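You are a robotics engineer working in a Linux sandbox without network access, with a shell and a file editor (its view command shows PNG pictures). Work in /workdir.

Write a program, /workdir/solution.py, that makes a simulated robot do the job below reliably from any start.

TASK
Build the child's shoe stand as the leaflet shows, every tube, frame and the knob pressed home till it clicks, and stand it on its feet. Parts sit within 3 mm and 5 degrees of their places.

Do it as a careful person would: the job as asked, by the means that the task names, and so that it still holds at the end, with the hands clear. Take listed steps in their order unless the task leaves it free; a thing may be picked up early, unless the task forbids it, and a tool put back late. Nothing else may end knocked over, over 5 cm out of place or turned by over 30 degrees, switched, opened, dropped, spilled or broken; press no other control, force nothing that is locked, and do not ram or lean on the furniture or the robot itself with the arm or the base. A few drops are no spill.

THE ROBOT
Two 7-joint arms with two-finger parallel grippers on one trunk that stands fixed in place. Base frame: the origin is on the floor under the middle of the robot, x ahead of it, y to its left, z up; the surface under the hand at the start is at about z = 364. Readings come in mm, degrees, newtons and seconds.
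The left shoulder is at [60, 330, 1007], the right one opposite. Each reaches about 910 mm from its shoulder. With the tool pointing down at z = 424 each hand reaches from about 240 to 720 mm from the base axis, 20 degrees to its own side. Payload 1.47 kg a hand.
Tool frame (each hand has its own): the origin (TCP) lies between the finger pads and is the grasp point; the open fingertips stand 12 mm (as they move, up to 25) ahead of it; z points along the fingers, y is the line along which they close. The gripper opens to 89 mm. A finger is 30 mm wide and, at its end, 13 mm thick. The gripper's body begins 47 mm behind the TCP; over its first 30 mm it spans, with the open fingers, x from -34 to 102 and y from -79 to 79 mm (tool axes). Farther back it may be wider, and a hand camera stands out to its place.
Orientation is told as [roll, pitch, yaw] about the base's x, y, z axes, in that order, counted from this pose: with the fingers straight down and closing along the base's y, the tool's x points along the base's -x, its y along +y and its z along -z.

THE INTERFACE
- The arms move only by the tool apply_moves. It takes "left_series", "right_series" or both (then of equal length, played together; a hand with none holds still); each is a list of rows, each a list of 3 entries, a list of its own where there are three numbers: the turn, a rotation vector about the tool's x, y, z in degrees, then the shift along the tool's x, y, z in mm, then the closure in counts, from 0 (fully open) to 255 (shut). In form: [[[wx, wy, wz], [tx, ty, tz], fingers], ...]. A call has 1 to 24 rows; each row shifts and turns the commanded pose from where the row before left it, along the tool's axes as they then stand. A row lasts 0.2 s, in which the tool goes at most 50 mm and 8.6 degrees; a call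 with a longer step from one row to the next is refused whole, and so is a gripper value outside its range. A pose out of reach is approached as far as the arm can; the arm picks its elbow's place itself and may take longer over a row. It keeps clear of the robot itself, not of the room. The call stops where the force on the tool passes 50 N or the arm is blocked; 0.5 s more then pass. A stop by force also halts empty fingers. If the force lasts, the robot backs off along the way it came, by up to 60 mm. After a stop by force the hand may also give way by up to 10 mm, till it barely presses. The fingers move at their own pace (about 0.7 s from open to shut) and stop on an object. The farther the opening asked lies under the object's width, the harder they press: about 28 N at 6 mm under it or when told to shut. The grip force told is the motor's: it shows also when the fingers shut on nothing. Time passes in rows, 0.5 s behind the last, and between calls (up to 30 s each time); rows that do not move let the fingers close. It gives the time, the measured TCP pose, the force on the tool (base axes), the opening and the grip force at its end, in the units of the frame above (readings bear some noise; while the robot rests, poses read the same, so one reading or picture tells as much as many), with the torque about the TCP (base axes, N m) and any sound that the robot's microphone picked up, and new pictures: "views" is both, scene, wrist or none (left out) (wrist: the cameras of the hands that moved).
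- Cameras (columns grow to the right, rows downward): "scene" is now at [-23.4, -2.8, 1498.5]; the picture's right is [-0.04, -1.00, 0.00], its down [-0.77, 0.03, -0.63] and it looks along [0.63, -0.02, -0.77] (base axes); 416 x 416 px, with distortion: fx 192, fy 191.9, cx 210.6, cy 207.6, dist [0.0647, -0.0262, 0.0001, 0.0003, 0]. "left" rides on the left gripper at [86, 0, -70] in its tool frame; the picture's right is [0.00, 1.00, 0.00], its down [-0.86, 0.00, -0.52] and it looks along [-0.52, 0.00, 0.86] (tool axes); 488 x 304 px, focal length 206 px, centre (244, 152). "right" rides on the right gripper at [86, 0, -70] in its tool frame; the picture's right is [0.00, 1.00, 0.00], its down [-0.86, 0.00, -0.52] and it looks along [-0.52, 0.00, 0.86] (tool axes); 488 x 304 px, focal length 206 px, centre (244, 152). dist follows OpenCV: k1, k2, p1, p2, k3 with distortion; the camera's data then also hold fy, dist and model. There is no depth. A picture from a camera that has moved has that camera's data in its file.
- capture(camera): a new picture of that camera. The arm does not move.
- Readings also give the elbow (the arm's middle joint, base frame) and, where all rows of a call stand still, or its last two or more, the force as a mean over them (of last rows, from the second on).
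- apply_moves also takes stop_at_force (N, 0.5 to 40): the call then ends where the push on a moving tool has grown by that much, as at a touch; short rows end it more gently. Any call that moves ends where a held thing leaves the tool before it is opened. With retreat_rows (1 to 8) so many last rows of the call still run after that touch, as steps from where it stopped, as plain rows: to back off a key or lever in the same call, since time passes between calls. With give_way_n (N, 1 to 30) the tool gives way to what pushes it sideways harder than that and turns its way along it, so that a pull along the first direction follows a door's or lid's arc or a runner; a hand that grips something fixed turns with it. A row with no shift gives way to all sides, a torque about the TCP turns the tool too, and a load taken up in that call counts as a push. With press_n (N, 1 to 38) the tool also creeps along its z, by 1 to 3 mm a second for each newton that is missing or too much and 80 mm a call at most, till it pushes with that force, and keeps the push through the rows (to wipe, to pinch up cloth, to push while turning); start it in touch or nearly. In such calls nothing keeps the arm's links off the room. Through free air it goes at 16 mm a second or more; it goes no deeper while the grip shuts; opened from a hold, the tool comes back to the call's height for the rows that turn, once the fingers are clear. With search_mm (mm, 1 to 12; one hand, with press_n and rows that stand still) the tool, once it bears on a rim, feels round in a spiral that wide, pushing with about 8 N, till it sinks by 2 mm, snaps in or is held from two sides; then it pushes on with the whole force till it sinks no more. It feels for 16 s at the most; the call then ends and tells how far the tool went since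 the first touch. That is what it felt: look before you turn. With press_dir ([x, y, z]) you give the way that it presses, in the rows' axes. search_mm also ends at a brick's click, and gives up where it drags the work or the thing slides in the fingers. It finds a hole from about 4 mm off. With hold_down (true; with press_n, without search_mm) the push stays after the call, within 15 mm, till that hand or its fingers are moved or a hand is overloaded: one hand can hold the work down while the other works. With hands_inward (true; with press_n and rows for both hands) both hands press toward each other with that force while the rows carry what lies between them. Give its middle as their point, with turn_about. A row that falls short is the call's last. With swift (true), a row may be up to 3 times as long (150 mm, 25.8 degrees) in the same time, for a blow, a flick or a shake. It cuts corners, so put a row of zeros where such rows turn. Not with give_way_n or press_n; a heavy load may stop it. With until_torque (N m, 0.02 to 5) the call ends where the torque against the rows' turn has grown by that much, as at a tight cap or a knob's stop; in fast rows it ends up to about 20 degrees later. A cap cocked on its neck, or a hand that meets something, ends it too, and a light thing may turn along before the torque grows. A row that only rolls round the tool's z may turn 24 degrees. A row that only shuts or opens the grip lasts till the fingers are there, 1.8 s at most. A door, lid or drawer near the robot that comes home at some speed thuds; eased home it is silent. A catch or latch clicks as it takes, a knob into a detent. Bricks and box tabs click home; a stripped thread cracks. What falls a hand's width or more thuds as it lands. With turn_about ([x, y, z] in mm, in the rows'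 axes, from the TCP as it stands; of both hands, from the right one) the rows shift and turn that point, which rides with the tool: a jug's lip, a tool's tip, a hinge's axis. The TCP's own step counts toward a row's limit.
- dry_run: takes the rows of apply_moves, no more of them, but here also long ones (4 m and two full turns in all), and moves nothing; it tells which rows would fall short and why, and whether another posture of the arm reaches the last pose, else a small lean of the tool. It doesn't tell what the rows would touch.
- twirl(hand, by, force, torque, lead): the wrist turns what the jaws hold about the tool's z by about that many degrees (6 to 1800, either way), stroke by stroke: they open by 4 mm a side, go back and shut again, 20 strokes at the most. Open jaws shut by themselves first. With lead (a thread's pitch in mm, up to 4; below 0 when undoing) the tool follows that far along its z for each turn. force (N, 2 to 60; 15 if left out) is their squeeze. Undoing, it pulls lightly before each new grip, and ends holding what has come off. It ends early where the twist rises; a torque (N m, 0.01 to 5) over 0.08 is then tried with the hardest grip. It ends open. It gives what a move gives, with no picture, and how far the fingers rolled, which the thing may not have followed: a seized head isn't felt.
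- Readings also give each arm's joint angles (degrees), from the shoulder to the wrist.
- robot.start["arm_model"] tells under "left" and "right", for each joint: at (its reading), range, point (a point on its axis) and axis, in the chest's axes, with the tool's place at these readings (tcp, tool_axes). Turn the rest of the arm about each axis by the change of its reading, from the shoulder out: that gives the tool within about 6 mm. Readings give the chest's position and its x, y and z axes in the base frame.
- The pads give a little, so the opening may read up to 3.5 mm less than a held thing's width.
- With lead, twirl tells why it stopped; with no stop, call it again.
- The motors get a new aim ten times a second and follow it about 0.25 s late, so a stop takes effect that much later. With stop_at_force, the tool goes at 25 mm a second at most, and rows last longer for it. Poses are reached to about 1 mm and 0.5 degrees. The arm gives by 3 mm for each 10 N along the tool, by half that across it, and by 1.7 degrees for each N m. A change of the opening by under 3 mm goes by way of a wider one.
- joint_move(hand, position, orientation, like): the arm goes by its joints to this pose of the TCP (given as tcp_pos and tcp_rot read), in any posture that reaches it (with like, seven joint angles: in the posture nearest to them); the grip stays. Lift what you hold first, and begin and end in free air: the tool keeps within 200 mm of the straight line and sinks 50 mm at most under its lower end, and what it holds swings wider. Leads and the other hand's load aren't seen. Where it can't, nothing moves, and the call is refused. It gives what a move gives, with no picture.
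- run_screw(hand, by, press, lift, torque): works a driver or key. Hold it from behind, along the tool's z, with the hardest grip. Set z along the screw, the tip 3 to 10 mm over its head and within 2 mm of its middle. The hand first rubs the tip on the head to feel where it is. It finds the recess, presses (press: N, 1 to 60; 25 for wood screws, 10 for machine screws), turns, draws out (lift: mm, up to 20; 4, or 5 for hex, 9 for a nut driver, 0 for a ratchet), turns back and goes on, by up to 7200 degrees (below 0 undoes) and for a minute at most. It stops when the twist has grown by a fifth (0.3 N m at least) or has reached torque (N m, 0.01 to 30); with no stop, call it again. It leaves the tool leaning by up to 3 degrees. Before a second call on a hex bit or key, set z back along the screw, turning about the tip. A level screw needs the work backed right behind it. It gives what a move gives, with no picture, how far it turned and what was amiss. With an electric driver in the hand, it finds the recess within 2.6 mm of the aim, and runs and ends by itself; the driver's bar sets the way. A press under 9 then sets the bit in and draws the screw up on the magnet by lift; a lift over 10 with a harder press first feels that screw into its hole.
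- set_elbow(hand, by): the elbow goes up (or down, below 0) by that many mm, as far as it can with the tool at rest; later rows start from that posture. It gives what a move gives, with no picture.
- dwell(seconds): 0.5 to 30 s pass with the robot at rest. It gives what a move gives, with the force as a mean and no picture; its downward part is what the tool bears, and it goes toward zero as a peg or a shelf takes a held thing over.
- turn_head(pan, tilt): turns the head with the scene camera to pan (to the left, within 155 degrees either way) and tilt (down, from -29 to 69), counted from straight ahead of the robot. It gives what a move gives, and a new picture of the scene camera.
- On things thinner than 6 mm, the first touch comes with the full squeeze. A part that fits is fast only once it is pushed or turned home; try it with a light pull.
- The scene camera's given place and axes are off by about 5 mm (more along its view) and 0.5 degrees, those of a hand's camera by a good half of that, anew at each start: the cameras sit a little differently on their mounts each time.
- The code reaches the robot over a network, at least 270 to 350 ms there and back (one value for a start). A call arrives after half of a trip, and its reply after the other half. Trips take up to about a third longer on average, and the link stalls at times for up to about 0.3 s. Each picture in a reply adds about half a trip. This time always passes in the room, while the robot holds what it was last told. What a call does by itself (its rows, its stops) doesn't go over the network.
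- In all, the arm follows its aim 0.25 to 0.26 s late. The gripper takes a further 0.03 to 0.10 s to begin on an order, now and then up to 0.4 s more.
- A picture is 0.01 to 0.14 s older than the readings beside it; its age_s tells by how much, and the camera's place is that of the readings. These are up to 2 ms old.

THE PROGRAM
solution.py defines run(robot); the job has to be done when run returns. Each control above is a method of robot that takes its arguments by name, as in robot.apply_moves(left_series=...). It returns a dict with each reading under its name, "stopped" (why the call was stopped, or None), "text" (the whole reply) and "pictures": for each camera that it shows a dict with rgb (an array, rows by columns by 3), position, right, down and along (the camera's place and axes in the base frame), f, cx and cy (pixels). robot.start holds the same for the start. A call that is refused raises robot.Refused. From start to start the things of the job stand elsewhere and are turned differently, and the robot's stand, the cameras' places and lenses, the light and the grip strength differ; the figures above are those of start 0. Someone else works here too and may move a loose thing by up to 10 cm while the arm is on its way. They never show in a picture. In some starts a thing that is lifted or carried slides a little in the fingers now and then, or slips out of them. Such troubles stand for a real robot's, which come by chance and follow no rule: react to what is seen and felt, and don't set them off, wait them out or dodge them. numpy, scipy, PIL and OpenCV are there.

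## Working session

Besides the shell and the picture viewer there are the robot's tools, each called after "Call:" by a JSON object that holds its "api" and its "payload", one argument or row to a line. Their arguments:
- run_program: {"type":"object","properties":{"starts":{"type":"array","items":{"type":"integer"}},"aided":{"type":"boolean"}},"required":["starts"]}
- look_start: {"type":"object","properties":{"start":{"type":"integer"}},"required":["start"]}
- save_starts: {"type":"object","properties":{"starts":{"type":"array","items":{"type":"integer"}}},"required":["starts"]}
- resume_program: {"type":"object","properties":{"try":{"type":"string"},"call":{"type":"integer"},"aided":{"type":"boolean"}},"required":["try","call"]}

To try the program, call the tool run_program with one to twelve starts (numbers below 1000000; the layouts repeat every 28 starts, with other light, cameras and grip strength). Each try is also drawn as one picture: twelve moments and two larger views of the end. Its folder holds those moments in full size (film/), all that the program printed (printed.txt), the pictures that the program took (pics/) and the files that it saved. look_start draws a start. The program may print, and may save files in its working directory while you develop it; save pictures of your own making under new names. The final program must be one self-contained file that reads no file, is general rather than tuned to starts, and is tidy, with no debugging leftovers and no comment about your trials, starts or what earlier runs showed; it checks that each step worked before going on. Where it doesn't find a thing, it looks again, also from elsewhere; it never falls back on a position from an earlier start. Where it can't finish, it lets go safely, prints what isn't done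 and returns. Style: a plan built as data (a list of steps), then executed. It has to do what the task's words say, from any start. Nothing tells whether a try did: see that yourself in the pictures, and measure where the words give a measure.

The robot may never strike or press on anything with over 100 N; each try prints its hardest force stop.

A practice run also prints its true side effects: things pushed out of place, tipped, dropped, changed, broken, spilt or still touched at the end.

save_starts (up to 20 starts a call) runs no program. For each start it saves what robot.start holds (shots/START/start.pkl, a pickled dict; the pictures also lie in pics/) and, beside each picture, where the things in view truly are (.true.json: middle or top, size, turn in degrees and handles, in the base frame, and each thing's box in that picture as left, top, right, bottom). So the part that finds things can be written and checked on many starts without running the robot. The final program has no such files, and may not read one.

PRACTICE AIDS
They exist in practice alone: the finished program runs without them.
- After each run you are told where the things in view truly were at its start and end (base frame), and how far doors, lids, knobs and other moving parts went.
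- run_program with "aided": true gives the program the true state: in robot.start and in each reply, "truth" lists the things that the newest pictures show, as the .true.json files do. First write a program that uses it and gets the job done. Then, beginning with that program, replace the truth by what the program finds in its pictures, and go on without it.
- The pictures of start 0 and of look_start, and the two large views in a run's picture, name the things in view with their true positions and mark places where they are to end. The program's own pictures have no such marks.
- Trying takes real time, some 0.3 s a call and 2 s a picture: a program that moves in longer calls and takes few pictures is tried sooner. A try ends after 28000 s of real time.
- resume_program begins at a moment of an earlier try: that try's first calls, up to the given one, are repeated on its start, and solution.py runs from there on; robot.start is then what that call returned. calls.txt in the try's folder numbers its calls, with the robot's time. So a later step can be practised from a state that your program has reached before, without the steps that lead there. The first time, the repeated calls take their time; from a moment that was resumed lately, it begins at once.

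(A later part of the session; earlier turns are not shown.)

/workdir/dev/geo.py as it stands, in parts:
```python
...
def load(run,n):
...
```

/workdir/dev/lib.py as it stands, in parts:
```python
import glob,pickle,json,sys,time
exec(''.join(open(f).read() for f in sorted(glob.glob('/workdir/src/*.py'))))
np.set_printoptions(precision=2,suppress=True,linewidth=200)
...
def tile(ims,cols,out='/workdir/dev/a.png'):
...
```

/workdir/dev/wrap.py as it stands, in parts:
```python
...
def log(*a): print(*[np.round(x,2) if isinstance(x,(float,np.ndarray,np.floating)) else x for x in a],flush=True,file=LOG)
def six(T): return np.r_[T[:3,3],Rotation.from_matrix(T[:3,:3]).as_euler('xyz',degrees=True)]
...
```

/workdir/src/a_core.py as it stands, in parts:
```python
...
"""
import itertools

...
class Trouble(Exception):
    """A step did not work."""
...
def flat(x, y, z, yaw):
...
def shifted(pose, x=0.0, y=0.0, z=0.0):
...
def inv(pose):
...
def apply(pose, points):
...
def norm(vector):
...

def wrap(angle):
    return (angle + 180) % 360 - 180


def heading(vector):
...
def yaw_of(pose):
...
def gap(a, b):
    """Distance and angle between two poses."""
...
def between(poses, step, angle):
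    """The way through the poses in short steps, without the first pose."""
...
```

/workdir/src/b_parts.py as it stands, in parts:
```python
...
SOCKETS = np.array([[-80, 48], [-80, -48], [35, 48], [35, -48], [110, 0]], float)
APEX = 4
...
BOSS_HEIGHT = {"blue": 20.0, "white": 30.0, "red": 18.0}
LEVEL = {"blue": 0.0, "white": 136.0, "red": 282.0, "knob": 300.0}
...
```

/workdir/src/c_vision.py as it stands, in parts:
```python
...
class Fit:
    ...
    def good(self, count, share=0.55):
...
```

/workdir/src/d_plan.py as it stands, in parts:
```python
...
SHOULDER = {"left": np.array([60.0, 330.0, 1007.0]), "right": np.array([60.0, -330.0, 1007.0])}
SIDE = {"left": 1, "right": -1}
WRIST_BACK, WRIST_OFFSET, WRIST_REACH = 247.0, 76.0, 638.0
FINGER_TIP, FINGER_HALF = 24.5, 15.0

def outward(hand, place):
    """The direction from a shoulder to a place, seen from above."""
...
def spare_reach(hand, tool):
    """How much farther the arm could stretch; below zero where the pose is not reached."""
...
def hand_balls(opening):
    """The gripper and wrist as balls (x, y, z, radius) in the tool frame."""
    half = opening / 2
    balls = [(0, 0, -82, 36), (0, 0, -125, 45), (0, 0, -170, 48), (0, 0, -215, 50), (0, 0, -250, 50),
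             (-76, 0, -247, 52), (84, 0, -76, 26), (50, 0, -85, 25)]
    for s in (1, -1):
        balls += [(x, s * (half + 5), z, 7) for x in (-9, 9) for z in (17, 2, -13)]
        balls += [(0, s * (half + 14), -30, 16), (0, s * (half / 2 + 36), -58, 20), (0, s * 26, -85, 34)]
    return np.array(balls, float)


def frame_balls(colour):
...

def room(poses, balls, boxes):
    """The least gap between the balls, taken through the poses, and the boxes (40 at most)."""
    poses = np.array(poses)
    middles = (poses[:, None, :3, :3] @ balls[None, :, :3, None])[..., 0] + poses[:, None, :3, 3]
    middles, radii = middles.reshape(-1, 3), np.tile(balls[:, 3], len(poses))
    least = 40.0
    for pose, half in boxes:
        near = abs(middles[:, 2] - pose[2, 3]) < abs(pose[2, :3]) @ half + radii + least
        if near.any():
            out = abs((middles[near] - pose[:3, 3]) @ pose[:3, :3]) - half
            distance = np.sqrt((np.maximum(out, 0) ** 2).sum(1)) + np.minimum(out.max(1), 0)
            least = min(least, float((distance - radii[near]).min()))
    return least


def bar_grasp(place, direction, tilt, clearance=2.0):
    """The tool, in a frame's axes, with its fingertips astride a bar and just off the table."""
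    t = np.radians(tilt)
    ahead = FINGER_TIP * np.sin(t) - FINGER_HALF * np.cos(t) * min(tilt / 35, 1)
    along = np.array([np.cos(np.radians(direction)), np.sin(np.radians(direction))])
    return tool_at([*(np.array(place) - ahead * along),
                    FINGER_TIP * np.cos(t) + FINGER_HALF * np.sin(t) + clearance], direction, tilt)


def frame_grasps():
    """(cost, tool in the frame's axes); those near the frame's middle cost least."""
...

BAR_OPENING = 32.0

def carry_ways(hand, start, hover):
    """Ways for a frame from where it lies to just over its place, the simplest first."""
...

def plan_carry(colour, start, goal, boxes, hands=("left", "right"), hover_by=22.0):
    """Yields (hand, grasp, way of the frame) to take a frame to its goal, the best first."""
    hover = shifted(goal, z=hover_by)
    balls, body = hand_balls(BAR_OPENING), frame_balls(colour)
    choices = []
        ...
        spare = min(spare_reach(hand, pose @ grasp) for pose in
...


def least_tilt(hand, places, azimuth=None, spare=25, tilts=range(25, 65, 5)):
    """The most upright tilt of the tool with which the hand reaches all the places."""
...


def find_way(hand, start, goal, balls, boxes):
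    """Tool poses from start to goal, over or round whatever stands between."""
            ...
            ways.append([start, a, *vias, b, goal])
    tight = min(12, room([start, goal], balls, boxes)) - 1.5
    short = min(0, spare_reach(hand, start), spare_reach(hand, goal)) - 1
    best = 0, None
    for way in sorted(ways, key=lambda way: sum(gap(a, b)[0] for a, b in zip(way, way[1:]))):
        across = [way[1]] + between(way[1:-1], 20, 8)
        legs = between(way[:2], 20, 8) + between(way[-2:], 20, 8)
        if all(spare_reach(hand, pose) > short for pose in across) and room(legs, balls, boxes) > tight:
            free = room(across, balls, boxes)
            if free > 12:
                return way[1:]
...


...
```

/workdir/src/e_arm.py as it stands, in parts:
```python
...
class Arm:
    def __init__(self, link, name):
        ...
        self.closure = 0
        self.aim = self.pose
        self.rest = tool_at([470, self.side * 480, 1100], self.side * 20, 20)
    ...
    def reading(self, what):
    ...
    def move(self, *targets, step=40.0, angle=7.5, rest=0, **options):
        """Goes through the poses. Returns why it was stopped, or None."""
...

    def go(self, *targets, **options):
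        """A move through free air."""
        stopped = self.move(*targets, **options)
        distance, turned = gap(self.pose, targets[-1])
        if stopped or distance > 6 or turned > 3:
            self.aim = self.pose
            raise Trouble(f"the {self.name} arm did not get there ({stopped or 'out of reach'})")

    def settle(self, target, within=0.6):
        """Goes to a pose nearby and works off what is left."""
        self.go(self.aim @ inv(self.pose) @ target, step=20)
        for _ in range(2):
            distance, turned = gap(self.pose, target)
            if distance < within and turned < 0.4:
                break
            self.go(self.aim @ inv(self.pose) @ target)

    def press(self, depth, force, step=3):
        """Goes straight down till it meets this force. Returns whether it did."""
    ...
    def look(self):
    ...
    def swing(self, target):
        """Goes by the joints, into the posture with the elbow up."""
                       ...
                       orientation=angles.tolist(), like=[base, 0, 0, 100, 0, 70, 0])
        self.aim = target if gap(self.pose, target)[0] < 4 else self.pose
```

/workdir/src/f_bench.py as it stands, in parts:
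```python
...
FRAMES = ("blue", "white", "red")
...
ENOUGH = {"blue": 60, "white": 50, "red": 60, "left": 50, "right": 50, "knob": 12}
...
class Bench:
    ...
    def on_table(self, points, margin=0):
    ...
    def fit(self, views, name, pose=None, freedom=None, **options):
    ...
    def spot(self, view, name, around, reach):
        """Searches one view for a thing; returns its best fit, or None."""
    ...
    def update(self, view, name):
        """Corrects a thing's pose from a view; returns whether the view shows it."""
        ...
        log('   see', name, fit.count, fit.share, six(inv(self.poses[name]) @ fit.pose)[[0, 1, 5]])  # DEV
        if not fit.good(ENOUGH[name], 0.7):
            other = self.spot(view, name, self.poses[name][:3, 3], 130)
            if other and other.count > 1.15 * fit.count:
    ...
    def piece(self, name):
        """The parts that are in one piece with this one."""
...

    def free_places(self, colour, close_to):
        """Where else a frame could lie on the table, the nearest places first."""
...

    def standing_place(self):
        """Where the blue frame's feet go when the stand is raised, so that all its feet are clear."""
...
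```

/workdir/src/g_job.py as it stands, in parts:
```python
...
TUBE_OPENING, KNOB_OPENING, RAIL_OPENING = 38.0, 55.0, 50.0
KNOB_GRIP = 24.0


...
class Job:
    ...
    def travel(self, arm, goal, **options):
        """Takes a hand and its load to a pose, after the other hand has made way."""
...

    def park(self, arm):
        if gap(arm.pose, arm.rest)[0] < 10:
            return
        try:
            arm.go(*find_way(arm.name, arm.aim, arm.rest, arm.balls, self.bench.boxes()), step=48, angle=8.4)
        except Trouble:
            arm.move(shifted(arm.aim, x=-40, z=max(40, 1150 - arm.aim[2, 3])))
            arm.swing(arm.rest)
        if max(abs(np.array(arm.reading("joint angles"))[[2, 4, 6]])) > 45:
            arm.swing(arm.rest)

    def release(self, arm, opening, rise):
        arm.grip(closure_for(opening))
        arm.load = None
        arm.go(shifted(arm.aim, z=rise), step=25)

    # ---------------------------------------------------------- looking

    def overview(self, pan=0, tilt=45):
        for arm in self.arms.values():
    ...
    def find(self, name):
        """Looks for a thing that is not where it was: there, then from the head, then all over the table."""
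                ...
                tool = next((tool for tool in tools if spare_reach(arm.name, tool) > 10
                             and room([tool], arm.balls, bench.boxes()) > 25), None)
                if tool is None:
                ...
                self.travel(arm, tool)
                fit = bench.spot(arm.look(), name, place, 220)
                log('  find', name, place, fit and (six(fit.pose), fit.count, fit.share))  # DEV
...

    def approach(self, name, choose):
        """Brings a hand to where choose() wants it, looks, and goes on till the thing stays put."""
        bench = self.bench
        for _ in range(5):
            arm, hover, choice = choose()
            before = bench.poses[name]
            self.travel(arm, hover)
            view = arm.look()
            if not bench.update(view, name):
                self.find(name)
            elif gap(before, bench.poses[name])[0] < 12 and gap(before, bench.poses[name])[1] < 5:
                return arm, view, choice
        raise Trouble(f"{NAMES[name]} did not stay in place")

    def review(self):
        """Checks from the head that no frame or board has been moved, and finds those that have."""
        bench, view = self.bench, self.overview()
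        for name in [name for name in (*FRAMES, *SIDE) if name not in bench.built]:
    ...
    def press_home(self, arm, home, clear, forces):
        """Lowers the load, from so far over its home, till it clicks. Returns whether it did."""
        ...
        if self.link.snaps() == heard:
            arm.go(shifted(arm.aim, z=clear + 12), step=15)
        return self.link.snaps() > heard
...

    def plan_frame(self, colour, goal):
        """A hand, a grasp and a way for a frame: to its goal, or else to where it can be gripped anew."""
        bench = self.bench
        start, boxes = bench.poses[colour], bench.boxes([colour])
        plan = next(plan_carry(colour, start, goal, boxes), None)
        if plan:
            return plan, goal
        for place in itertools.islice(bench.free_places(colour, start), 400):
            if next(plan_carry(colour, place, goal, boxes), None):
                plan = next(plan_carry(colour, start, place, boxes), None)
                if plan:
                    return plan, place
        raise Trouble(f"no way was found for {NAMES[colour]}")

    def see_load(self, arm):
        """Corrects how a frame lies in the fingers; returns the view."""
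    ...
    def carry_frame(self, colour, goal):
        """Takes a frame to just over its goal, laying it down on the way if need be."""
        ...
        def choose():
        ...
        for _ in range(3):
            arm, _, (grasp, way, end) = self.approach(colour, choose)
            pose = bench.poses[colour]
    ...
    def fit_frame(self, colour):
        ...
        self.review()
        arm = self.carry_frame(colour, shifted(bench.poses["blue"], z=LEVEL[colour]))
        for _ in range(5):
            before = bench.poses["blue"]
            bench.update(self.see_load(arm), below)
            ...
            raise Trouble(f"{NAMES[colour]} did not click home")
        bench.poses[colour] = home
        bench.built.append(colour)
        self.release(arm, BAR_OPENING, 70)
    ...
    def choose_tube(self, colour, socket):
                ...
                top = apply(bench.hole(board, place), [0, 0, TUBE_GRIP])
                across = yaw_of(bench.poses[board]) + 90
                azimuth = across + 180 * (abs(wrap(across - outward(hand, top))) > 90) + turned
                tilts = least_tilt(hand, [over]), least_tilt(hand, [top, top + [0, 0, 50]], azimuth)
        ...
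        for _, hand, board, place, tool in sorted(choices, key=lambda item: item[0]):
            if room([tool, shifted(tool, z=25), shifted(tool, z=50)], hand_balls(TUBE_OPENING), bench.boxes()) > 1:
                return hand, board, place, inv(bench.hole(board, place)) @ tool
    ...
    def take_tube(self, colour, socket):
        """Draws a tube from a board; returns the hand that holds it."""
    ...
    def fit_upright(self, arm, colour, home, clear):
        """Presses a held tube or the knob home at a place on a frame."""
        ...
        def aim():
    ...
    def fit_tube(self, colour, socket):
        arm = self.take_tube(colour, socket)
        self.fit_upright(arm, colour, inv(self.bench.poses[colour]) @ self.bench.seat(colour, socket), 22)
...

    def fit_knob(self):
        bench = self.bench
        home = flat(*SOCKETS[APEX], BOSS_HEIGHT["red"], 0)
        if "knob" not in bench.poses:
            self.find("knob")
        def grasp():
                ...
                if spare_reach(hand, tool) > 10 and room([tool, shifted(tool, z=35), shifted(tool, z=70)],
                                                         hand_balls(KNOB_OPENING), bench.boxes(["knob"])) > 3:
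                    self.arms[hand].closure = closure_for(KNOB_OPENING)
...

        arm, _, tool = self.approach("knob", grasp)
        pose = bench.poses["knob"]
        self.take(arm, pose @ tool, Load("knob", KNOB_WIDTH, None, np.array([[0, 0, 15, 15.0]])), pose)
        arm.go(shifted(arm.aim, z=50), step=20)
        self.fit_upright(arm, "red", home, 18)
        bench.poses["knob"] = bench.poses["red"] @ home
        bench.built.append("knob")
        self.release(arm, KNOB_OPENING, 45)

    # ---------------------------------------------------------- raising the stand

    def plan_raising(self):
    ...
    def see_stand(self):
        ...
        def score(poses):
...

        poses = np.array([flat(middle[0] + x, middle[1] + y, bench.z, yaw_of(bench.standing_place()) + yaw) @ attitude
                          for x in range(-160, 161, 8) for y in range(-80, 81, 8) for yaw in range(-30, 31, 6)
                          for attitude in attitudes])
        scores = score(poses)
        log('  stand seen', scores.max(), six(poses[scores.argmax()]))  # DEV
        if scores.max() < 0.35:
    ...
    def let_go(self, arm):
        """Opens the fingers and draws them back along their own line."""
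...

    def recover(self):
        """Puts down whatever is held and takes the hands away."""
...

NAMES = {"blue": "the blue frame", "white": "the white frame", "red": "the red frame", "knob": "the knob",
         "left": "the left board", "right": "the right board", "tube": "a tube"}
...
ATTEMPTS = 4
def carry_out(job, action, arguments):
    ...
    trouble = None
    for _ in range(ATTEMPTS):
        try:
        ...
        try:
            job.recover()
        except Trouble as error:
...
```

```bash
cd /workdir; cat > dev/calls.py <<'E'
import pickle,sys,numpy as np,glob
run,a,b=sys.argv[1],int(sys.argv[2]),int(sys.argv[3])
L=pickle.load(open(glob.glob(f'/workdir/runs/{run}/log.pkl')[0],'rb'))
for n,name,k,r in L:
    if a<=n<=b:
        h='left' if 'left_series' in k or k.get('hand',k.get('camera'))=='left' else 'right'
        ex=[l[:230] for l in r['text'].split('\n') if ('short' in l or 'stopped' in l or 'heard' in l) and 'as much as was asked' not in l]
        if name=='capture':
            print(n,'capture',[(t['name'][:7],[round(x) for x in t['centre']],t.get('yaw')) for t in r.get('truth') or [] if any(w in t['name'] for w in sys.argv[4:])]); continue
        f=lambda v:None if v is None else [round(x) for x in v]
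        print(n,name[:5],h[0],len(k.get(h+'_series',[])),k.get('stop_at_force',''),'*' if r.get('stopped') else '',f(r.get(h+'_tcp_pos')),f(r.get(h+'_tcp_rot')),'F',f(r.get(h+'_force')),r.get(h+'_opening'),'J',f(r.get(h+'_joint angles')),*ex)
E
python dev/calls.py 011_start213 40 49 blue; sed -n '/== 2/,/TROUBLE/p' runs/011_start213/log.txt | head -8| cut -c1-200; echo; python dev/calls.py 011_start218 188 193; echo; sed -n '/== 2/,/TROUBLE/p' runs/011_start219/log.txt | head -12 | cut -c1-200;  python dev/calls.py 011_start219 50 58 blue
```

```text
40 apply l 1   [697, 298, 922] [0, 25, -157] F [-1, 0, 0] 38.3 J [-28, 26, 38, 103, -44, 41, 58]
41 apply l 1   [699, 298, 921] [0, 25, -158] F [0, 0, 1] 38.3 J [-28, 26, 38, 103, -44, 41, 57]
42 apply l 1   [698, 296, 920] [0, 25, -157] F [1, 0, 0] 38.3 J [-27, 27, 38, 103, -44, 41, 58]
43 apply l 10 4  [698, 297, 874] [0, 25, -157] F [0, 0, 0] 38.3 J [-25, 30, 34, 104, -49, 36, 62]
44 apply l 1   [698, 298, 874] [0, 25, -157] F [0, 0, 0] 13.0 J [-25, 30, 34, 105, -50, 35, 63]
45 apply l 4   [699, 297, 924] [0, 25, -157] F [1, 0, -1] 13.0 J [-28, 27, 39, 102, -44, 41, 58]
46 apply l 9   [783, 47, 923] [0, 25, 159] F [0, 0, 0] 13.0 J [-2, 57, 45, 60, -46, 52, 19]
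47 capture [('blue si', [699, 100, 750], 180.0)]
48 apply l 20 3 * [778, 49, 889] [0, 25, 159] F [0, 0, 0] 13.0 J [-3, 57, 43, 65, -47, 47, 21]
49 apply l 1   [778, 49, 889] [0, 25, 159] F [0, 0, 0] 49.4 J [-3, 57, 43, 65, -47, 47, 21]
== 2 press a lower shelf tube into the blue frame call 37 t 99.2 150
   see left 168 0.99 [-0.32 -0.36 -0.15]
  took tube 13.0 [ 0.78 -0.77 -1.63 -0.26  0.3  -0.29]
TROUBLE 46 the left arm did not get there (out of reach)

188 apply r 1   [688, -330, 922] [0, 25, 158] F [-1, 0, 1] 37.8 J [-26, 22, 31, 107, -37, 36, 50]
189 apply r 10 4  [689, -330, 872] [0, 25, 158] F [0, 0, 0] 37.8 J [-23, 26, 26, 108, -43, 30, 56]
190 apply r 1   [689, -330, 872] [0, 25, 158] F [0, 0, 0] 12.7 J [-23, 26, 26, 108, -43, 30, 56]
191 apply r 4   [689, -330, 922] [0, 25, 158] F [1, 0, 0] 12.7 J [-25, 22, 30, 107, -36, 36, 50]
192 apply r 11   [609, -52, 1072] [0, 25, -154] F [0, 0, 0] 12.7 J [-23, 13, 55, 99, -16, 50, 11]
193 capture []

== 2 press a lower shelf tube into the blue frame call 41 t 109.0 150
   see left 159 1.0 [-0.21  0.04  0.1 ]
  took tube 13.1 [ 0.54 -1.14 -0.48 -0.35 -0.2  -0.06]
   see blue 40 0.89 [-0.04 -0.21  0.07]
  find blue [676.22 -64.01 740.  ] (array([676.26739029, -63.65406797, 740.0000065 ,   0.00000144,   0.00000585, 179.97741454]), 289, 0.8328530259365994)
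   see blue 39 0.93 [ 0.58 -0.21  0.02]
  find blue [676.27 -63.65 740.  ] (array([ 676.25648094,  -63.52867836,  740.00000597,    0.00000182,    0.00000495, -179.99219099]), 287, 0.8270893371757925)
   see blue 42 0.91 [ 0.4  -0.4  -0.12]
  find blue [676.26 -63.53 740.  ] (array([676.33994359, -63.6259062 , 740.0000084 ,   0.00000078,   0.00000651, 179.99586132]), 283, 0.8132183908045977)
   see blue 40 0.93 [ 0.53 -0.16 -0.02]
  find blue [676.34 -63.63 740.  ] (array([676.35015659, -63.52386511, 740.00000808,   0.0000016 ,   0.00000566, 179.94675029]), 279, 0.7948717948717948)
   see blue 38 0.9 [ 0.45 -0.39 -0.13]
50 apply l 6   [631, -34, 936] [0, 35, 147] F [1, 0, 0] 13.1 J [21, 23, 12, 107, -11, 15, 7]
51 capture [('blue si', [675, -64, 750], 180.0)]
52 apply l 6   [754, -110, 923] [1, 40, 148] F [0, 0, 0] 13.1 J [26, 53, 9, 64, -12, 25, 6]
53 capture [('blue si', [675, -64, 750], 180.0)]
54 apply l 6   [631, -36, 934] [0, 35, 147] F [0, 0, -1] 13.1 J [22, 24, 11, 107, -11, 15, 8]
55 capture [('blue si', [675, -64, 750], 180.0)]
56 apply l 6   [753, -114, 923] [1, 40, 148] F [-1, 0, -1] 13.1 J [27, 53, 9, 63, -12, 25, 6]
57 capture [('blue si', [675, -64, 750], 180.0)]
58 apply l 6   [630, -37, 932] [0, 35, 148] F [-1, 1, -1] 13.1 J [23, 24, 10, 107, -12, 14, 8]
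```

```bash
cd /workdir; sed -n '/== 13/,/== 14/p' runs/011_start223/log.txt | grep -v review | cut -c1-170; echo; sed -n '/== 13/,/== 14/p' runs/011_start205/log.txt | grep -v review| cut -c1-170; echo;  sed -n '/== 13/,$p' runs/011_start216/log.txt | grep -v review| cut -c1-150 | head -42; python dev/calls.py 011_start216 200 212 red white | cut -c1-130;  head -12 runs/011_start204/log.txt | cut -c1-150
```

```text
== 13 press the red frame on call 201 t 395.4 472
  plan right [93.23 32.8  28.34] 117.15 55.0 5 [ 644.98  -39.43 1022.     -0.     -0.    179.18]
   see red 401 0.95 [ 0.12 -0.21  0.04]
  took red 11.9 [ 1.56  0.03 -0.45  0.02 -0.1  -0.36]
  in hand [-1.39  0.02  4.17  1.02 -0.23  0.66] 365 0.96 11.9
  in hand [-0.28  0.03  1.65  0.   -0.43 -0.17] 332 0.87 11.9
   see white 98 0.92 [-0.37 -0.2  -0.27]
  press 5 [ 0.09 -0.27  7.17] [0.  0.2 0. ] 11.9 0
   # 216 ['heard: snap']
   # 216 STOP stopped in row 3 (right hand): it sank and bears again, or is held from two sides; the commanded pose is now the measured one
  search [ 1.69 -2.67 -5.43] [ 1.1 -0.6  0.9] 1  [-0.2, 0.0, 1007.0]
chest axes: [[1.0, 0.0, 0.0], [0.0, 1.0, 0.0], [0.0, 0.0, 1.0]]
head pan, tilt: [0.0, 45.1]
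heard: snap
stopped in row 3 (right hand): it sank and bears again, or is held from two sides; the commanded pose is now the measured one
   see red 340 0.94 [-0.72  0.03 -0.26]
== 14 press the knob on call 219 t 436.9 534

== 13 press the red frame on call 193 t 403.2 483
  plan right [93.23 32.8  28.34] 117.15 55.0 5 [ 649.1   -53.28 1022.     -0.     -0.    179.73]
   see red 391 0.97 [ 0.42 -0.92 -0.01]
  took red 12.3 [-0.4   0.13 -0.7  -0.22  0.2  -0.34]
  in hand [-57.91  -1.74  37.13  -2.23  -0.31  -0.16] 227 0.7 0.0
TROUBLE 203 the red frame is not as it should be in the fingers
  recover red 0.0 [ 882.18 -422.48  840.64  179.2   -55.     30.1 ]
  plan right [93.23 32.8  28.34] 117.15 55.0 5 [ 649.1   -53.28 1022.     -0.     -0.    179.73]
   see red 391 0.97 [ 0.42  0.08 -1.41]
  took red 11.7 [-0.83 -0.58  0.07 -0.18  0.    0.06]
  in hand [-2.16  0.51  4.55  0.96 -0.33  0.89] 352 0.93 11.7
  in hand [-0.02  0.11  0.73 -0.09 -0.08  0.04] 319 0.84 11.7
   see white 89 0.9 [-0.88  0.39  0.08]
   # 221 ['heard: snap']
  press 5 [-0.53  0.29 -4.01] [-0.9  0.4 -0.3] 11.7 1
   see red 319 0.87 [ 0.74 -1.3  -0.78]
== 14 press the knob on call 224 t 468.8 574

== 13 press the red frame on call 195 t 373.5 455
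  plan left [-80.   -11.47  28.34] 90.0 55.0 6 [ 643.7   100.05 1022.      0.     -0.    179.95]
   see red 418 0.86 [-0.29 -2.04 -0.47]
   # 203 STOP stopped in row 9 (left hand): the arm was blocked (hand on something outside); the commanded pose is now the measured one
TROUBLE 204 something was in the way of the left hand
  plan left [-80.   -11.47  28.34] 90.0 55.0 6 [ 643.7   100.05 1022.      0.     -0.    179.95]
   see red 403 0.84 [ 0.05 -0.14 -0.03]
   # 211 STOP stopped in row 9 (left hand): the arm was blocked (forearm on something outside); the commanded pose is now the measured one
TROUBLE 212 something was in the way of the left hand
  plan left [-80.   -11.47  28.34] 90.0 55.0 6 [ 643.7   100.05 1022.      0.     -0.    179.95]
   see red 409 0.86 [0.05 0.28 0.03]
  took red 12.0 [-1.23  0.11  0.55 -0.16  0.1  -0.03]
  in hand [-1.06 -0.94  3.29 -1.22 -0.35 -0.21] 315 0.76 12.0
  in hand [-4.22  0.75  1.75  0.75  0.51  0.51] 366 0.88 12.0
   see white 14 0.15 [-0.27 -7.45 -5.05]
  press 5 [-0.45  0.15 -8.7 ] [-0.8 -0.2  0.3] 12.0 0
  in hand [  4.51  -0.43   2.13  -0.47 -11.5   -0.42] 348 0.89 12.0
   see white 14 0.14 [ 2.63 -7.11  4.65]
  press 5 [ 1.12 -0.15 -9.1 ] [ 1.4  0.1 -0.8] 12.0 0
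  in hand [ 0.03  0.89  0.55  0.7  -0.03  0.07] 337 0.87 12.0
   see white 13 0.17 [  0.4   -5.62 -12.68]
  press 5 [-0.81 -0.03 -1.56] [-0.9  0.8 -0.1] 12.0 0
  press 10 [-0.71  0.57 -2.36] [ 0.1 -0.2  1.1] 12.0 0
  press 18 [-0.81  1.27 -5.66] [ 0.5 -0.3  1.5] 12.0 0
  in hand [ 1.78  0.76  0.13  0.1  -6.17 -0.31] 328 0.87 12.0
   see white 10 0.15 [  0.91  -1.38 -13.91]
  press 5 [ 1.04  0.65 -8.73] [-0.1 -0.9 -1. ] 12.0 0
  in hand [-0.38  0.94  0.04  0.53  0.24  0.3 ] 314 0.84 12.0
   see white 0 0 [ 5.96 -5.62  2.53]
  press 5 [-0.42 -0.81 -9.42] [ 0.  -0.1 -0.7] 12.0 0
TROUBLE 257 the red frame did not click home
  recover red 12.0 [ 724.52  116.52 1070.71 -180.    -72.3   -90.7 ]
  find red [689.83 194.09 740.  ] None
  find red [848. 132. 740.] None
  find red [844. 116. 740.] None
  find red [ 618. -262.  740.] None
  find red [ 618. -262.  740.] None
  find red [ 802. -262.  740.] None
  find red [ 802. -262.  740.] None
  find red [618. -14. 740.] None
  find red [618. -14. 740.] None
  find red [802. -14. 740.] None
200 capture [('white m', [669, 128, 891], -176.0), ('red sid', [808, -135, 755], -89.0)]
201 apply l 1   [795, -56, 812] [0, 55, -179] F [-1, 0, 1] 31.7 J [23, 67, 16, 56, -89, 32, 95]
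202 apply l 1   [794, -55, 811] [0, 55, -180] F [1, 0, 0] 31.7 J [23, 67, 15, 57, -90, 32, 96]
203 apply l 9 4 * [800, -66, 804] [3, 58, -177] F [0, 0, 1] 31.7 J [25, 70, 13, 52, -92, 31, 99] stopped in row 9 (left hand): the
204 apply l 2   [800, -66, 855] [3, 58, -177] F [1, 0, -1] 31.7 J [24, 64, 14, 56, -88, 32, 95]
205 apply l 19   [471, 480, 1100] [0, 20, -160] F [0, 0, 0] 31.7 J [-30, -24, 8, 125, 5, 59, -4]
206 turn_ r 0   [469, -481, 1103] [0, 20, 160] F [-1, 0, 1] 37.5 J [-7, -24, -11, 124, -6, 60, 5]
207 apply l 24   [793, -56, 814] [0, 55, -179] F [1, 1, -1] 31.7 J [-125, -74, 136, 64, -2, 10, 58]
208 apply l 1   [793, -56, 814] [0, 55, -179] F [0, 0, 0] 31.7 J [-125, -74, 136, 64, -2, 10, 58]
209 capture [('white m', [674, 133, 891], -176.0), ('red sid', [808, -135, 755], -89.0)]
210 apply l 1   [795, -55, 814] [0, 55, -179] F [0, -1, 1] 31.7 J [-125, -74, 136, 64, -2, 9, 58]
211 apply l 9 4 * [800, -67, 802] [2, 57, -178] F [0, -1, -1] 31.7 J [-126, -79, 133, 59, 0, 8, 61] stopped in row 9 (left hand): 
212 apply l 2   [800, -66, 850] [2, 57, -178] F [0, 0, 0] 31.7 J [-125, -73, 134, 63, 0, 10, 56]
== 0 find the parts call 0 t 0.0 0
calib [ 0.29  3.96  3.41 -0.08  0.04  0.02] 0.23 {'blue': 4, 'white': 4, 'red': 2, 'left': 3}
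calib [ 0.34  4.06  3.51 -0.06  0.03  0.04] 0.23 {'blue': 4, 'white': 4, 'red': 2, 'left': 4}
stock left 0 -94.0 [0.29 0.84 0.81 0.79 0.85 0.87 0.86 0.92 1.08 1.14]
TROUBLE 13 joint_move was refused: it found no way there; nothing moved
calib [ 0.31  3.74  3.43 -0.09  0.08  0.19] 0.23 {'blue': 4, 'white': 4, 'red': 2, 'left': 4}
calib [ 0.32  3.74  3.44 -0.1   0.08  0.2 ] 0.21 {'blue': 4, 'white': 4, 'red': 2, 'left': 4}
stock left 0 -94.0 [0.28 0.85 0.79 0.81 0.86 0.87 0.85 0.91 1.07 1.14]
calib [-1.68 -2.69  2.69  0.03  0.01 -0.12] 0.25 {'blue': 4, 'white': 3, 'red': 4, 'right': 4}
calib [-1.67 -2.69  2.69  0.02  0.01 -0.13] 0.23 {'blue': 4, 'white': 4, 'red': 4, 'right': 4}
stock right 0 94.0 [0.57 0.74 0.71 0.76 0.23 1.16 1.13 1.05 0.95 0.96]
knobs [[627.0, -258.0, 767.0], [628.0, -258.0, 767.0], [628.0, -258.0, 767.0]]
```

```bash
cd /workdir; cat > dev/ed.py <<'E'
def sub(p,a,b,new):
    s=open(p).read(); i=s.index(a); j=s.index(b,i) if b else len(s); open(p,'w').write(s[:i]+new+s[j:])
def rep(p,a,b):
    s=open(p).read(); assert a in s,(p,a); open(p,'w').write(s.replace(a,b))
A,P,V,D,E,B,J=['/workdir/src/'+n+'.py' for n in 'a_core b_parts c_vision d_plan e_arm f_bench g_job'.split()]
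E
cd dev; python - <<'E'
from ed import *
rep(D,'WRIST_BACK, WRIST_OFFSET, WRIST_REACH = 247.0, 76.0, 638.0','WRIST_BACK, WRIST_OFFSET, WRIST_REACH = 247.0, 76.0, 638.0\nUPPER_ARM, FOREARM = 298.0, 351.0')
rep(D,'(-76, 0, -247, 52), ','')
sub(D,'def room(','def bar_grasp','''def arm_balls(hand, tools):
    """The middles of balls along the wrist and the forearm, with the elbow up."""
    axes = tools[:, :3, 2]
    back = tools[:, :3, 3] - WRIST_BACK * axes
    wrist = back + WRIST_OFFSET * unit(across(SHOULDER[hand] - back, axes))
    span = wrist - SHOULDER[hand]
    length = np.minimum(np.linalg.norm(span, axis=1, keepdims=True), UPPER_ARM + FOREARM - 1)
    along = (UPPER_ARM ** 2 - FOREARM ** 2 + length ** 2) / (2 * length)
    elbow = SHOULDER[hand] + along * unit(span) \\
        + 0.8 * np.sqrt(np.maximum(UPPER_ARM ** 2 - along ** 2, 0)) * unit(across(np.array([0, 0, 1.0]), unit(span)))
    return np.vstack([wrist + share * (elbow - wrist) for share in (0, 0.15, 0.3, 0.45, 0.6)])


def room(poses, balls, boxes, hand=None):
    """The least gap (40 at most) between the boxes and the balls, taken through the poses by that hand."""
    poses = np.array(poses)
    middles = (poses[:, None, :3, :3] @ balls[None, :, :3, None])[..., 0] + poses[:, None, :3, 3]
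    middles, radii = middles.reshape(-1, 3), np.tile(balls[:, 3], len(poses))
    if hand:
        arm = arm_balls(hand, poses)
        middles, radii = np.vstack([middles, arm]), np.r_[radii, np.full(len(arm), 66.0)]
    least = 40.0
    for pose, half in boxes:
        near = abs(middles[:, 2] - pose[2, 3]) < abs(pose[2, :3]) @ half + radii + least
        if near.any():
            out = abs((middles[near] - pose[:3, 3]) @ pose[:3, :3]) - half
            distance = np.sqrt((np.maximum(out, 0) ** 2).sum(1)) + np.minimum(out.max(1), 0)
            least = min(least, float((distance - radii[near]).min()))
    return least


''')
rep(A,'def wrap(angle)','''def unit(vectors):
    return vectors / np.maximum(np.linalg.norm(vectors, axis=-1, keepdims=True), 1e-9)


def across(vectors, axes):
    """The parts of the vectors that are square to the axes."""
    return vectors - (vectors * axes).sum(-1, keepdims=True) * axes


def wrap(angle)''')
sub(D,'def plan_carry','def least_tilt','''def plan_carry(colour, start, goal, boxes, worst=np.inf):
    """The best (hand, grasp, way of the frame) to take a frame to just over its goal, or None."""
    hover = shifted(goal, z=FRAME_HOVER)
    balls, body = hand_balls(BAR_OPENING), frame_balls(colour)
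    choices = []
    for hand, (cost, grasp) in itertools.product(SIDE, FRAME_GRASPS):
        spare = min(spare_reach(hand, pose @ grasp) for pose in (start, shifted(start, z=60), goal, shifted(hover, z=20)))
        cost += 0.5 * max(0, 25 - spare)
        if spare > 0 and cost < worst:
            choices.append((cost, hand, grasp))
    ways = {hand: [[way, None, None] for way in carry_ways(hand, start, hover)] for hand in SIDE}
    for _, hand, grasp in sorted(choices, key=lambda item: item[0]):
        if room([shifted(pose, z=z) @ grasp for pose in (start, goal) for z in (0, 30, 60)], balls, boxes, hand) < 3:
            continue
        for entry in ways[hand]:
            way, steps, free = entry
            if free is False or any(spare_reach(hand, pose @ grasp) < 0 for pose in way):
                continue
            if free is None:
                steps = entry[1] = between(way[1:], 25, 8)
                free = entry[2] = (room(between([shifted(start, z=32), way[1]], 15, 8), body, boxes) > 2
                                   and room(steps, body, boxes) > 8)
            if free and all(spare_reach(hand, pose @ grasp) >= 0 for pose in steps) \\
                    and room([pose @ grasp for pose in steps], balls, boxes, hand) > 10:
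                return hand, grasp, way
    return None


''')
rep(D,'BAR_OPENING = 32.0','FRAME_GRASPS = frame_grasps()\nBAR_OPENING, FRAME_HOVER = 32.0, 22.0')
rep(D,'tight = min(12, room([start, goal], balls, boxes)) - 1.5','tight = min(12, room([start, goal], balls, boxes, hand)) - 1.5')
rep(D,'''        across = [way[1]] + between(way[1:-1], 20, 8)
        legs = between(way[:2], 20, 8) + between(way[-2:], 20, 8)
        if all(spare_reach(hand, pose) > short for pose in across) and room(legs, balls, boxes) > tight:
            free = room(across, balls, boxes)
''','''        over = [way[1]] + between(way[1:-1], 20, 8)
        legs = between(way[:2], 20, 8) + between(way[-2:], 20, 8)
        if all(spare_reach(hand, pose) > short for pose in over) and room(legs, balls, boxes, hand) > tight:
            free = room(over, balls, boxes, hand)
''')
rep(D,'    best = 0, None\n    for way in sorted','    best = min(0, tight), None\n    for way in sorted')
sub(E,'    def go(self','    def press(','''    def go(self, *targets, **options):
        """A move through free air."""
        stopped = self.move(*targets, **options)
        self.aim = self.pose
        distance, turned = gap(self.pose, targets[-1])
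        if stopped or distance > 12 or turned > 5:
            raise Trouble(f"the {self.name} arm did not get there ({stopped or 'out of reach'})")

    def settle(self, target, within=0.9):
        """Goes to a pose nearby and works off what is left."""
        for _ in range(3):
            distance, turned = gap(self.pose, target)
            if distance < within and turned < 0.4:
                break
            self.aim = self.pose
            self.go(target, step=20)

''')
rep(E,'        self.aim = target if gap(self.pose, target)[0] < 4 else self.pose','        self.aim = self.pose')
sub(J,'    def park(self','    def release','''    def park(self, arm):
        if gap(arm.pose, arm.rest)[0] < 10:
            return
        boxes = self.bench.boxes(self.bench.piece(arm.load.name) if arm.load else ())
        try:
            arm.go(*find_way(arm.name, arm.aim, arm.rest, arm.balls, boxes), step=48, angle=8.4)
        except Trouble:
            arm.move(shifted(arm.aim, x=-40, z=max(40, 1180 - arm.aim[2, 3])))
            arm.swing(arm.rest)
        if not arm.load and max(abs(np.array(arm.reading("joint angles"))[[2, 4, 6]])) > 45:
            with contextlib.suppress(Trouble):
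                arm.swing(arm.rest)

    def holder(self, name):
        return next((arm for arm in self.arms.values() if arm.holds and arm.load.name == name), None)

''')
rep(A,'import itertools','import contextlib\nimport itertools')
rep(J,'''    def overview(self''','''    def look(self, arm):
        view = arm.look()
        if arm.holds and arm.load.name in self.bench.poses:
            self.bench.move(arm.load.name, arm.pose @ arm.load.pose)
        return view

    def overview(self''')
rep(J,'room([tool], arm.balls, bench.boxes()) > 25','room([tool], arm.balls, bench.boxes([name]), arm.name) > 25')
rep(J,'fit = bench.spot(arm.look(), name, place, 220)','fit = bench.spot(self.look(arm), name, place, 220)')
sub(J,'    def approach','    def review','''    def approach(self, name, choose):
        """Brings a hand to where choose() wants it, looks, and goes on till the thing stays put."""
        bench, sure = self.bench, False
        for _ in range(5):
            arm, hover, choice = choose()
            before = bench.poses[name]
            self.travel(arm, hover)
            shown = bench.update(self.look(arm), name)
            if not shown and not sure:
                self.find(name)
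            distance, turned = gap(before, bench.poses[name])
            if (shown or sure) and distance < 12 and turned < 5:
                return arm, choice
            sure = distance < 5 and turned < 2
        raise Trouble(f"{NAMES[name]} did not stay in place")

''')
rep(J,'arm, _, (grasp, way, end) = self.approach','arm, (grasp, way, end) = self.approach')
rep(J,'arm, _, tool = self.approach("knob", grasp)','arm, tool = self.approach("knob", grasp)')
sub(J,'    def plan_frame','    def see_load','''    def plan_frame(self, colour, goal):
        """A hand, a grasp and a way for a frame: to its goal, or else to where it can be gripped better."""
        bench = self.bench
        start, boxes = bench.poses[colour], bench.boxes([colour])
        for worst in (GOOD_GRASP, np.inf):
            plan = plan_carry(colour, start, goal, boxes, worst)
            if plan:
                return plan, goal
            for place in itertools.islice(bench.free_places(colour, start), 60):
                plan = plan_carry(colour, place, goal, boxes, worst - 2) and plan_carry(colour, start, place, boxes)
                if plan:
                    return plan, place
        raise Trouble(f"no way was found for {NAMES[colour]}")

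''')
rep(J,'KNOB_GRIP = 24.0','KNOB_GRIP = 24.0\nGOOD_GRASP = 34.0')
sub(J,'        for _ in range(5):\n            before = bench.poses["blue"]','        bench.poses[colour] = home','''        def home():
            return shifted(bench.poses["blue"], z=LEVEL[colour])

        for _ in range(5):
            if not bench.update(self.see_load(arm), below):
                self.find(below)
            if gap(home(), shifted(arm.pose @ arm.load.pose, z=-FRAME_HOVER))[0] > 12:
                self.travel(arm, shifted(home(), z=FRAME_HOVER) @ inv(arm.load.pose))
            elif self.press_home(arm, home(), 17, (5, 10, 18)):
                break
        else:
            raise Trouble(f"{NAMES[colour]} did not click home")
''')
rep(J,'        bench.poses[colour] = home\n','        bench.poses[colour] = home()\n')
rep(J,'''        arm = self.carry_frame(colour, shifted(bench.poses["blue"], z=LEVEL[colour]))
''','''        arm = self.carry_frame(colour, shifted(bench.poses["blue"], z=LEVEL[colour]))

''')
rep(J,'arm.go(shifted(arm.aim, z=clear + 12), step=15)','arm.go(shifted(arm.pose, z=tool[2, 3] + clear + 5 - arm.pose[2, 3]), step=15)')
rep(J,'hand_balls(TUBE_OPENING), bench.boxes()) > 1','hand_balls(TUBE_OPENING), bench.boxes(), hand) > 1')
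rep(J,'hand_balls(KNOB_OPENING), bench.boxes(["knob"])) > 3','hand_balls(KNOB_OPENING), bench.boxes(["knob"]), hand) > 3')
rep(J,'''                across = yaw_of(bench.poses[board]) + 90
                azimuth = across + 180 * (abs(wrap(across - outward(hand, top))) > 90) + turned''','''                square = yaw_of(bench.poses[board]) + 90
                azimuth = square + 180 * (abs(wrap(square - outward(hand, top))) > 90) + turned''')
rep(J,'arm = self.take_tube(colour, socket)','arm = self.holder("tube") or self.take_tube(colour, socket)')
rep(J,'''    def fit_knob(self):
        bench = self.bench
        home = flat(*SOCKETS[APEX], BOSS_HEIGHT["red"], 0)
''','''    def take_knob(self, home):
        bench = self.bench
''')
rep(J,'''        arm.go(shifted(arm.aim, z=50), step=20)
        self.fit_upright(arm, "red", home, 18)''','''        arm.go(shifted(arm.aim, z=50), step=20)
        return arm

    def fit_knob(self):
        bench = self.bench
        home = flat(*SOCKETS[APEX], BOSS_HEIGHT["red"], 0)
        arm = self.holder("knob") or self.take_knob(home)
        self.fit_upright(arm, "red", home, 18)''')
rep(J,'''        poses = np.array([flat(middle[0] + x, middle[1] + y, bench.z, yaw_of(bench.standing_place()) + yaw) @ attitude
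                          for x in range(-160, 161, 8) for y in range(-80, 81, 8) for yaw in range(-30, 31, 6)
                          for attitude in attitudes])
        scores = score(poses)
''','''        along = heading(bench.poses["blue"][:3, 1]) - 90
        turned = np.array([flat(0, 0, bench.z, along + yaw) @ attitude for yaw in range(-30, 31, 6) for attitude in attitudes])
        batches = [shifted(turned, middle[0] + x, middle[1] + y) for x in range(-160, 161, 8) for y in range(-80, 81, 8)]
        poses, scores = np.vstack(batches), np.concatenate([score(batch) for batch in batches])
''')
sub(J,'    def recover','NAMES = {','''    def put_down(self, arm):
        """Brings a load down on the table, on a free place if it can get to one, and lets go."""
        bench, load = self.bench, arm.load
        pose = arm.pose @ load.pose
        with contextlib.suppress(Trouble):
            if load.name not in bench.built:
                for place in itertools.islice(bench.free_places(load.name, load.balls, load.origin, pose), 25):
                    tool = shifted(place, z=FRAME_HOVER) @ inv(load.pose)
                    if spare_reach(arm.name, tool) > 5 and room([tool], arm.balls, bench.boxes([load.name]), arm.name) > 8:
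                        self.travel(arm, tool)
                        break
        for _ in range(4):
            if arm.press(100, 3, step=5):
                break
        if load.name in bench.poses:
            bench.move(load.name, arm.pose @ load.pose)
            if load.name not in bench.built:
                bench.poses[load.name] = flat(*bench.poses[load.name][:2, 3], bench.z, yaw_of(bench.poses[load.name]))
        self.let_go(arm)

    def recover(self, keep):
        """Takes the hands away; a tube or the knob may be kept in the fingers for another attempt."""
        for arm in self.arms.values():
            if arm.load:
                log('  recover', arm.load.name, arm.opening, six(arm.pose))  # DEV
                arm.look()  # DEV
            if arm.holds and not (keep and arm.load.name in ("tube", "knob")):
                self.put_down(arm)
            elif arm.load and not arm.holds:
                name = arm.load.name
                if name in self.bench.poses and name not in self.bench.built:
                    pose = arm.pose @ arm.load.pose
                    self.bench.poses[name] = flat(*pose[:2, 3], self.bench.z, yaw_of(pose))
                self.let_go(arm)
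            self.park(arm)


''')
rep(J,'bench.free_places(load.name, load.balls, load.origin, pose)','bench.free_places(load.name, load.balls, pose)')
rep(J,'bench.free_places(colour, start)','bench.free_places(colour, frame_balls(colour), start)')
sub(B,'    def free_places','    def standing_place','''    def free_places(self, name, body, close_to):
        """Where else a part could rest on the table, the nearest places first."""
        boxes, yaw = self.boxes([name]), yaw_of(close_to)
        places = itertools.product(np.arange(self.near + 60, self.far - 20, 30),
                                   np.arange(self.sides[0] + 100, self.sides[1] - 100, 40),
                                   range(-180, 180, 30) if name in FRAMES else [0])
        for x, y, turned in sorted(places, key=lambda p: norm(p[:2] - close_to[:2, 3]) + 1.2 * abs(p[2])):
            pose = flat(x, y, self.z, yaw + turned)
            if self.on_table(apply(pose, body[:, :3]), 10) and room([pose], body, boxes) > 10:
                yield pose

''')
rep(B,'''        if not fit.good(ENOUGH[name], 0.7):
''','''        if name in self.built and fit.good(25, 0.8):
            self.move(name, fit.pose)
            return True
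        if not fit.good(ENOUGH[name], 0.7):
''')
rep(J,'    for _ in range(ATTEMPTS):','    for attempt in range(ATTEMPTS):')
rep(J,'job.recover()','job.recover(keep=attempt < ATTEMPTS - 1)')
E
python t6.py 2>&1 | sed 's/ll25 //g;s/rr25 //g' | cut -c1-200
```

```text
0 | l [35. -0.] az 90 t 20 n4 | l [35. -1.] az 90 t 25 n4 rr35 | r [-13. -78.] az 180 t 35 n5  2
1 | l [35. -0.] az 90 t 20 n4 | l [35. -0.] az 90 t 20 n4 rr35 | r [35. 1.] az 270 t 25 n5  3
2 | r [35. -0.] az 90 t 20 n4 ll30 | l [35. -4.] az 90 t 40 n4 rr30 | r [-15. -78.] az 180 t 20 n5  3
3 | r [35. -0.] az 90 t 20 n4 | l [35. -0.] az 90 t 20 n4 rr35 | r [-13. -78.] az 180 t 35 n5  3
4 | r [35. -0.] az 90 t 20 n4 ll30 | l [35. -1.] az 90 t 30 n4 rr30 | r [-14. -78.] az 180 t 25 n5  3
5 | l [35. -0.] az 90 t 20 n4 | l [35. -1.] az 90 t 30 n4 rr35 | r [35. 1.] az 270 t 25 n5  2
6 | l [35. -0.] az 90 t 20 n4 | l [35. -1.] az 90 t 25 n4 rr35 | r [-13. -78.] az 180 t 35 n5  3
7 | l [35. -0.] az 90 t 20 n4 | l [35. 0.] az 270 t 15 n4 rr35 | r [-14. -78.] az 180 t 30 n5  3
8 | r [35. 0.] az 270 t 20 n4 | l [-14. 78.] az 180 t 30 n4 rr30 | r [-14. -78.] az 180 t 25 n6  3
9 | r [35. -0.] az 90 t 20 n4 ll30 | l [35. -2.] az 90 t 35 n4 rr30 | r [35. -1.] az 90 t 30 n4 VIA[ 840. -338. -88.]  3
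10 | l [35. -0.] az 90 t 20 n4 | l [-15. 78.] az 180 t 20 n5 rr35 | r [89. 42.] az 117 t 30 n5  3
11 | l [35. -0.] az 90 t 20 n4 | l [35. -0.] az 90 t 20 n4 rr35 | r [-13. -78.] az 180 t 35 n5  3
12 | l [35. -0.] az 90 t 20 n4 | l [35. -1.] az 90 t 30 n4 rr35 | r [-13. -78.] az 180 t 35 n5  3
13 | l [35. -0.] az 90 t 20 n4 | l [35. -1.] az 90 t 25 n4 rr35 | r [-13. -78.] az 180 t 35 n5  3
14 | l [35. -0.] az 90 t 20 n4 | l [35. 1.] az 270 t 30 n4 VIA[840. 276. 89.] rr35 | r [35. 0.] az 270 t 20 n5  3
15 | l [35. -0.] az 90 t 20 n4 | l [35. -2.] az 90 t 35 n4 rr35 | r [-14. -78.] az 180 t 30 n6  3
16 | l [35. -0.] az 90 t 20 n4 | l [35. -0.] az 90 t 20 n4 rr35 | r [35. 2.] az 270 t 35 n5  3
17 | l [35. -0.] az 90 t 20 n4 | l [35. -4.] az 90 t 40 n4 lr30 rr45 rr35 | r [ 35. -11.] az 90 t 55 n4 VIA[ 890. -175. -124.]  9
18 | l [35. -0.] az 90 t 20 n4 | l [35. -0.] az 90 t 20 n4 rr35 | r [-14. 78.] az 180 t 30 n5  3
19 | l [35. -0.] az 90 t 20 n4 | l [35. -0.] az 90 t 20 n4 rr35 | r [-14. -78.] az 180 t 30 n5  3
20 | l [35. -0.] az 90 t 20 n4 | l [35. -0.] az 90 t 20 n4 lr25 rr35 | r [89. 41.] az 117 t 35 n4 VIA[ 840. -145. -149.]  4
21 | l [35. -0.] az 90 t 20 n4 | l [35. -0.] az 90 t 20 n4 rr35 | r [-14. -78.] az 180 t 30 n5  3
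22 | l [35. -0.] az 90 t 20 n4 | l [35. 0.] az 270 t 15 n5 rr35 | r [35. 2.] az 270 t 35 n5  3
23 | r [35. -0.] az 90 t 20 n4 ll35 | l [35. 1.] az 270 t 25 n4 VIA[810. 262. 83.] rr30 | r [90. 39.] az 117 t 40 n5  3
24 | l [35. -0.] az 90 t 20 n4 | l [35. 0.] az 270 t 20 n4 rr40 rr30 | r [-13. -78.] az 180 t 35 n6  3
25 | l [35. -0.] az 90 t 20 n4 | l [35. 0.] az 270 t 10 n4 rr35 | r [35. 1.] az 270 t 25 n5  3
26 | r [35. -0.] az 90 t 20 n4 ll30 | l [35. -4.] az 90 t 40 n4 rr30 | r [-14. -78.] az 180 t 25 n5  3
27 | r [35. -0.] az 90 t 20 n4 ll30 | l [35. -2.] az 90 t 35 n4 rr30 | r [35. -1.] az 90 t 30 n4 VIA[ 840. -295. -88.]  3
```

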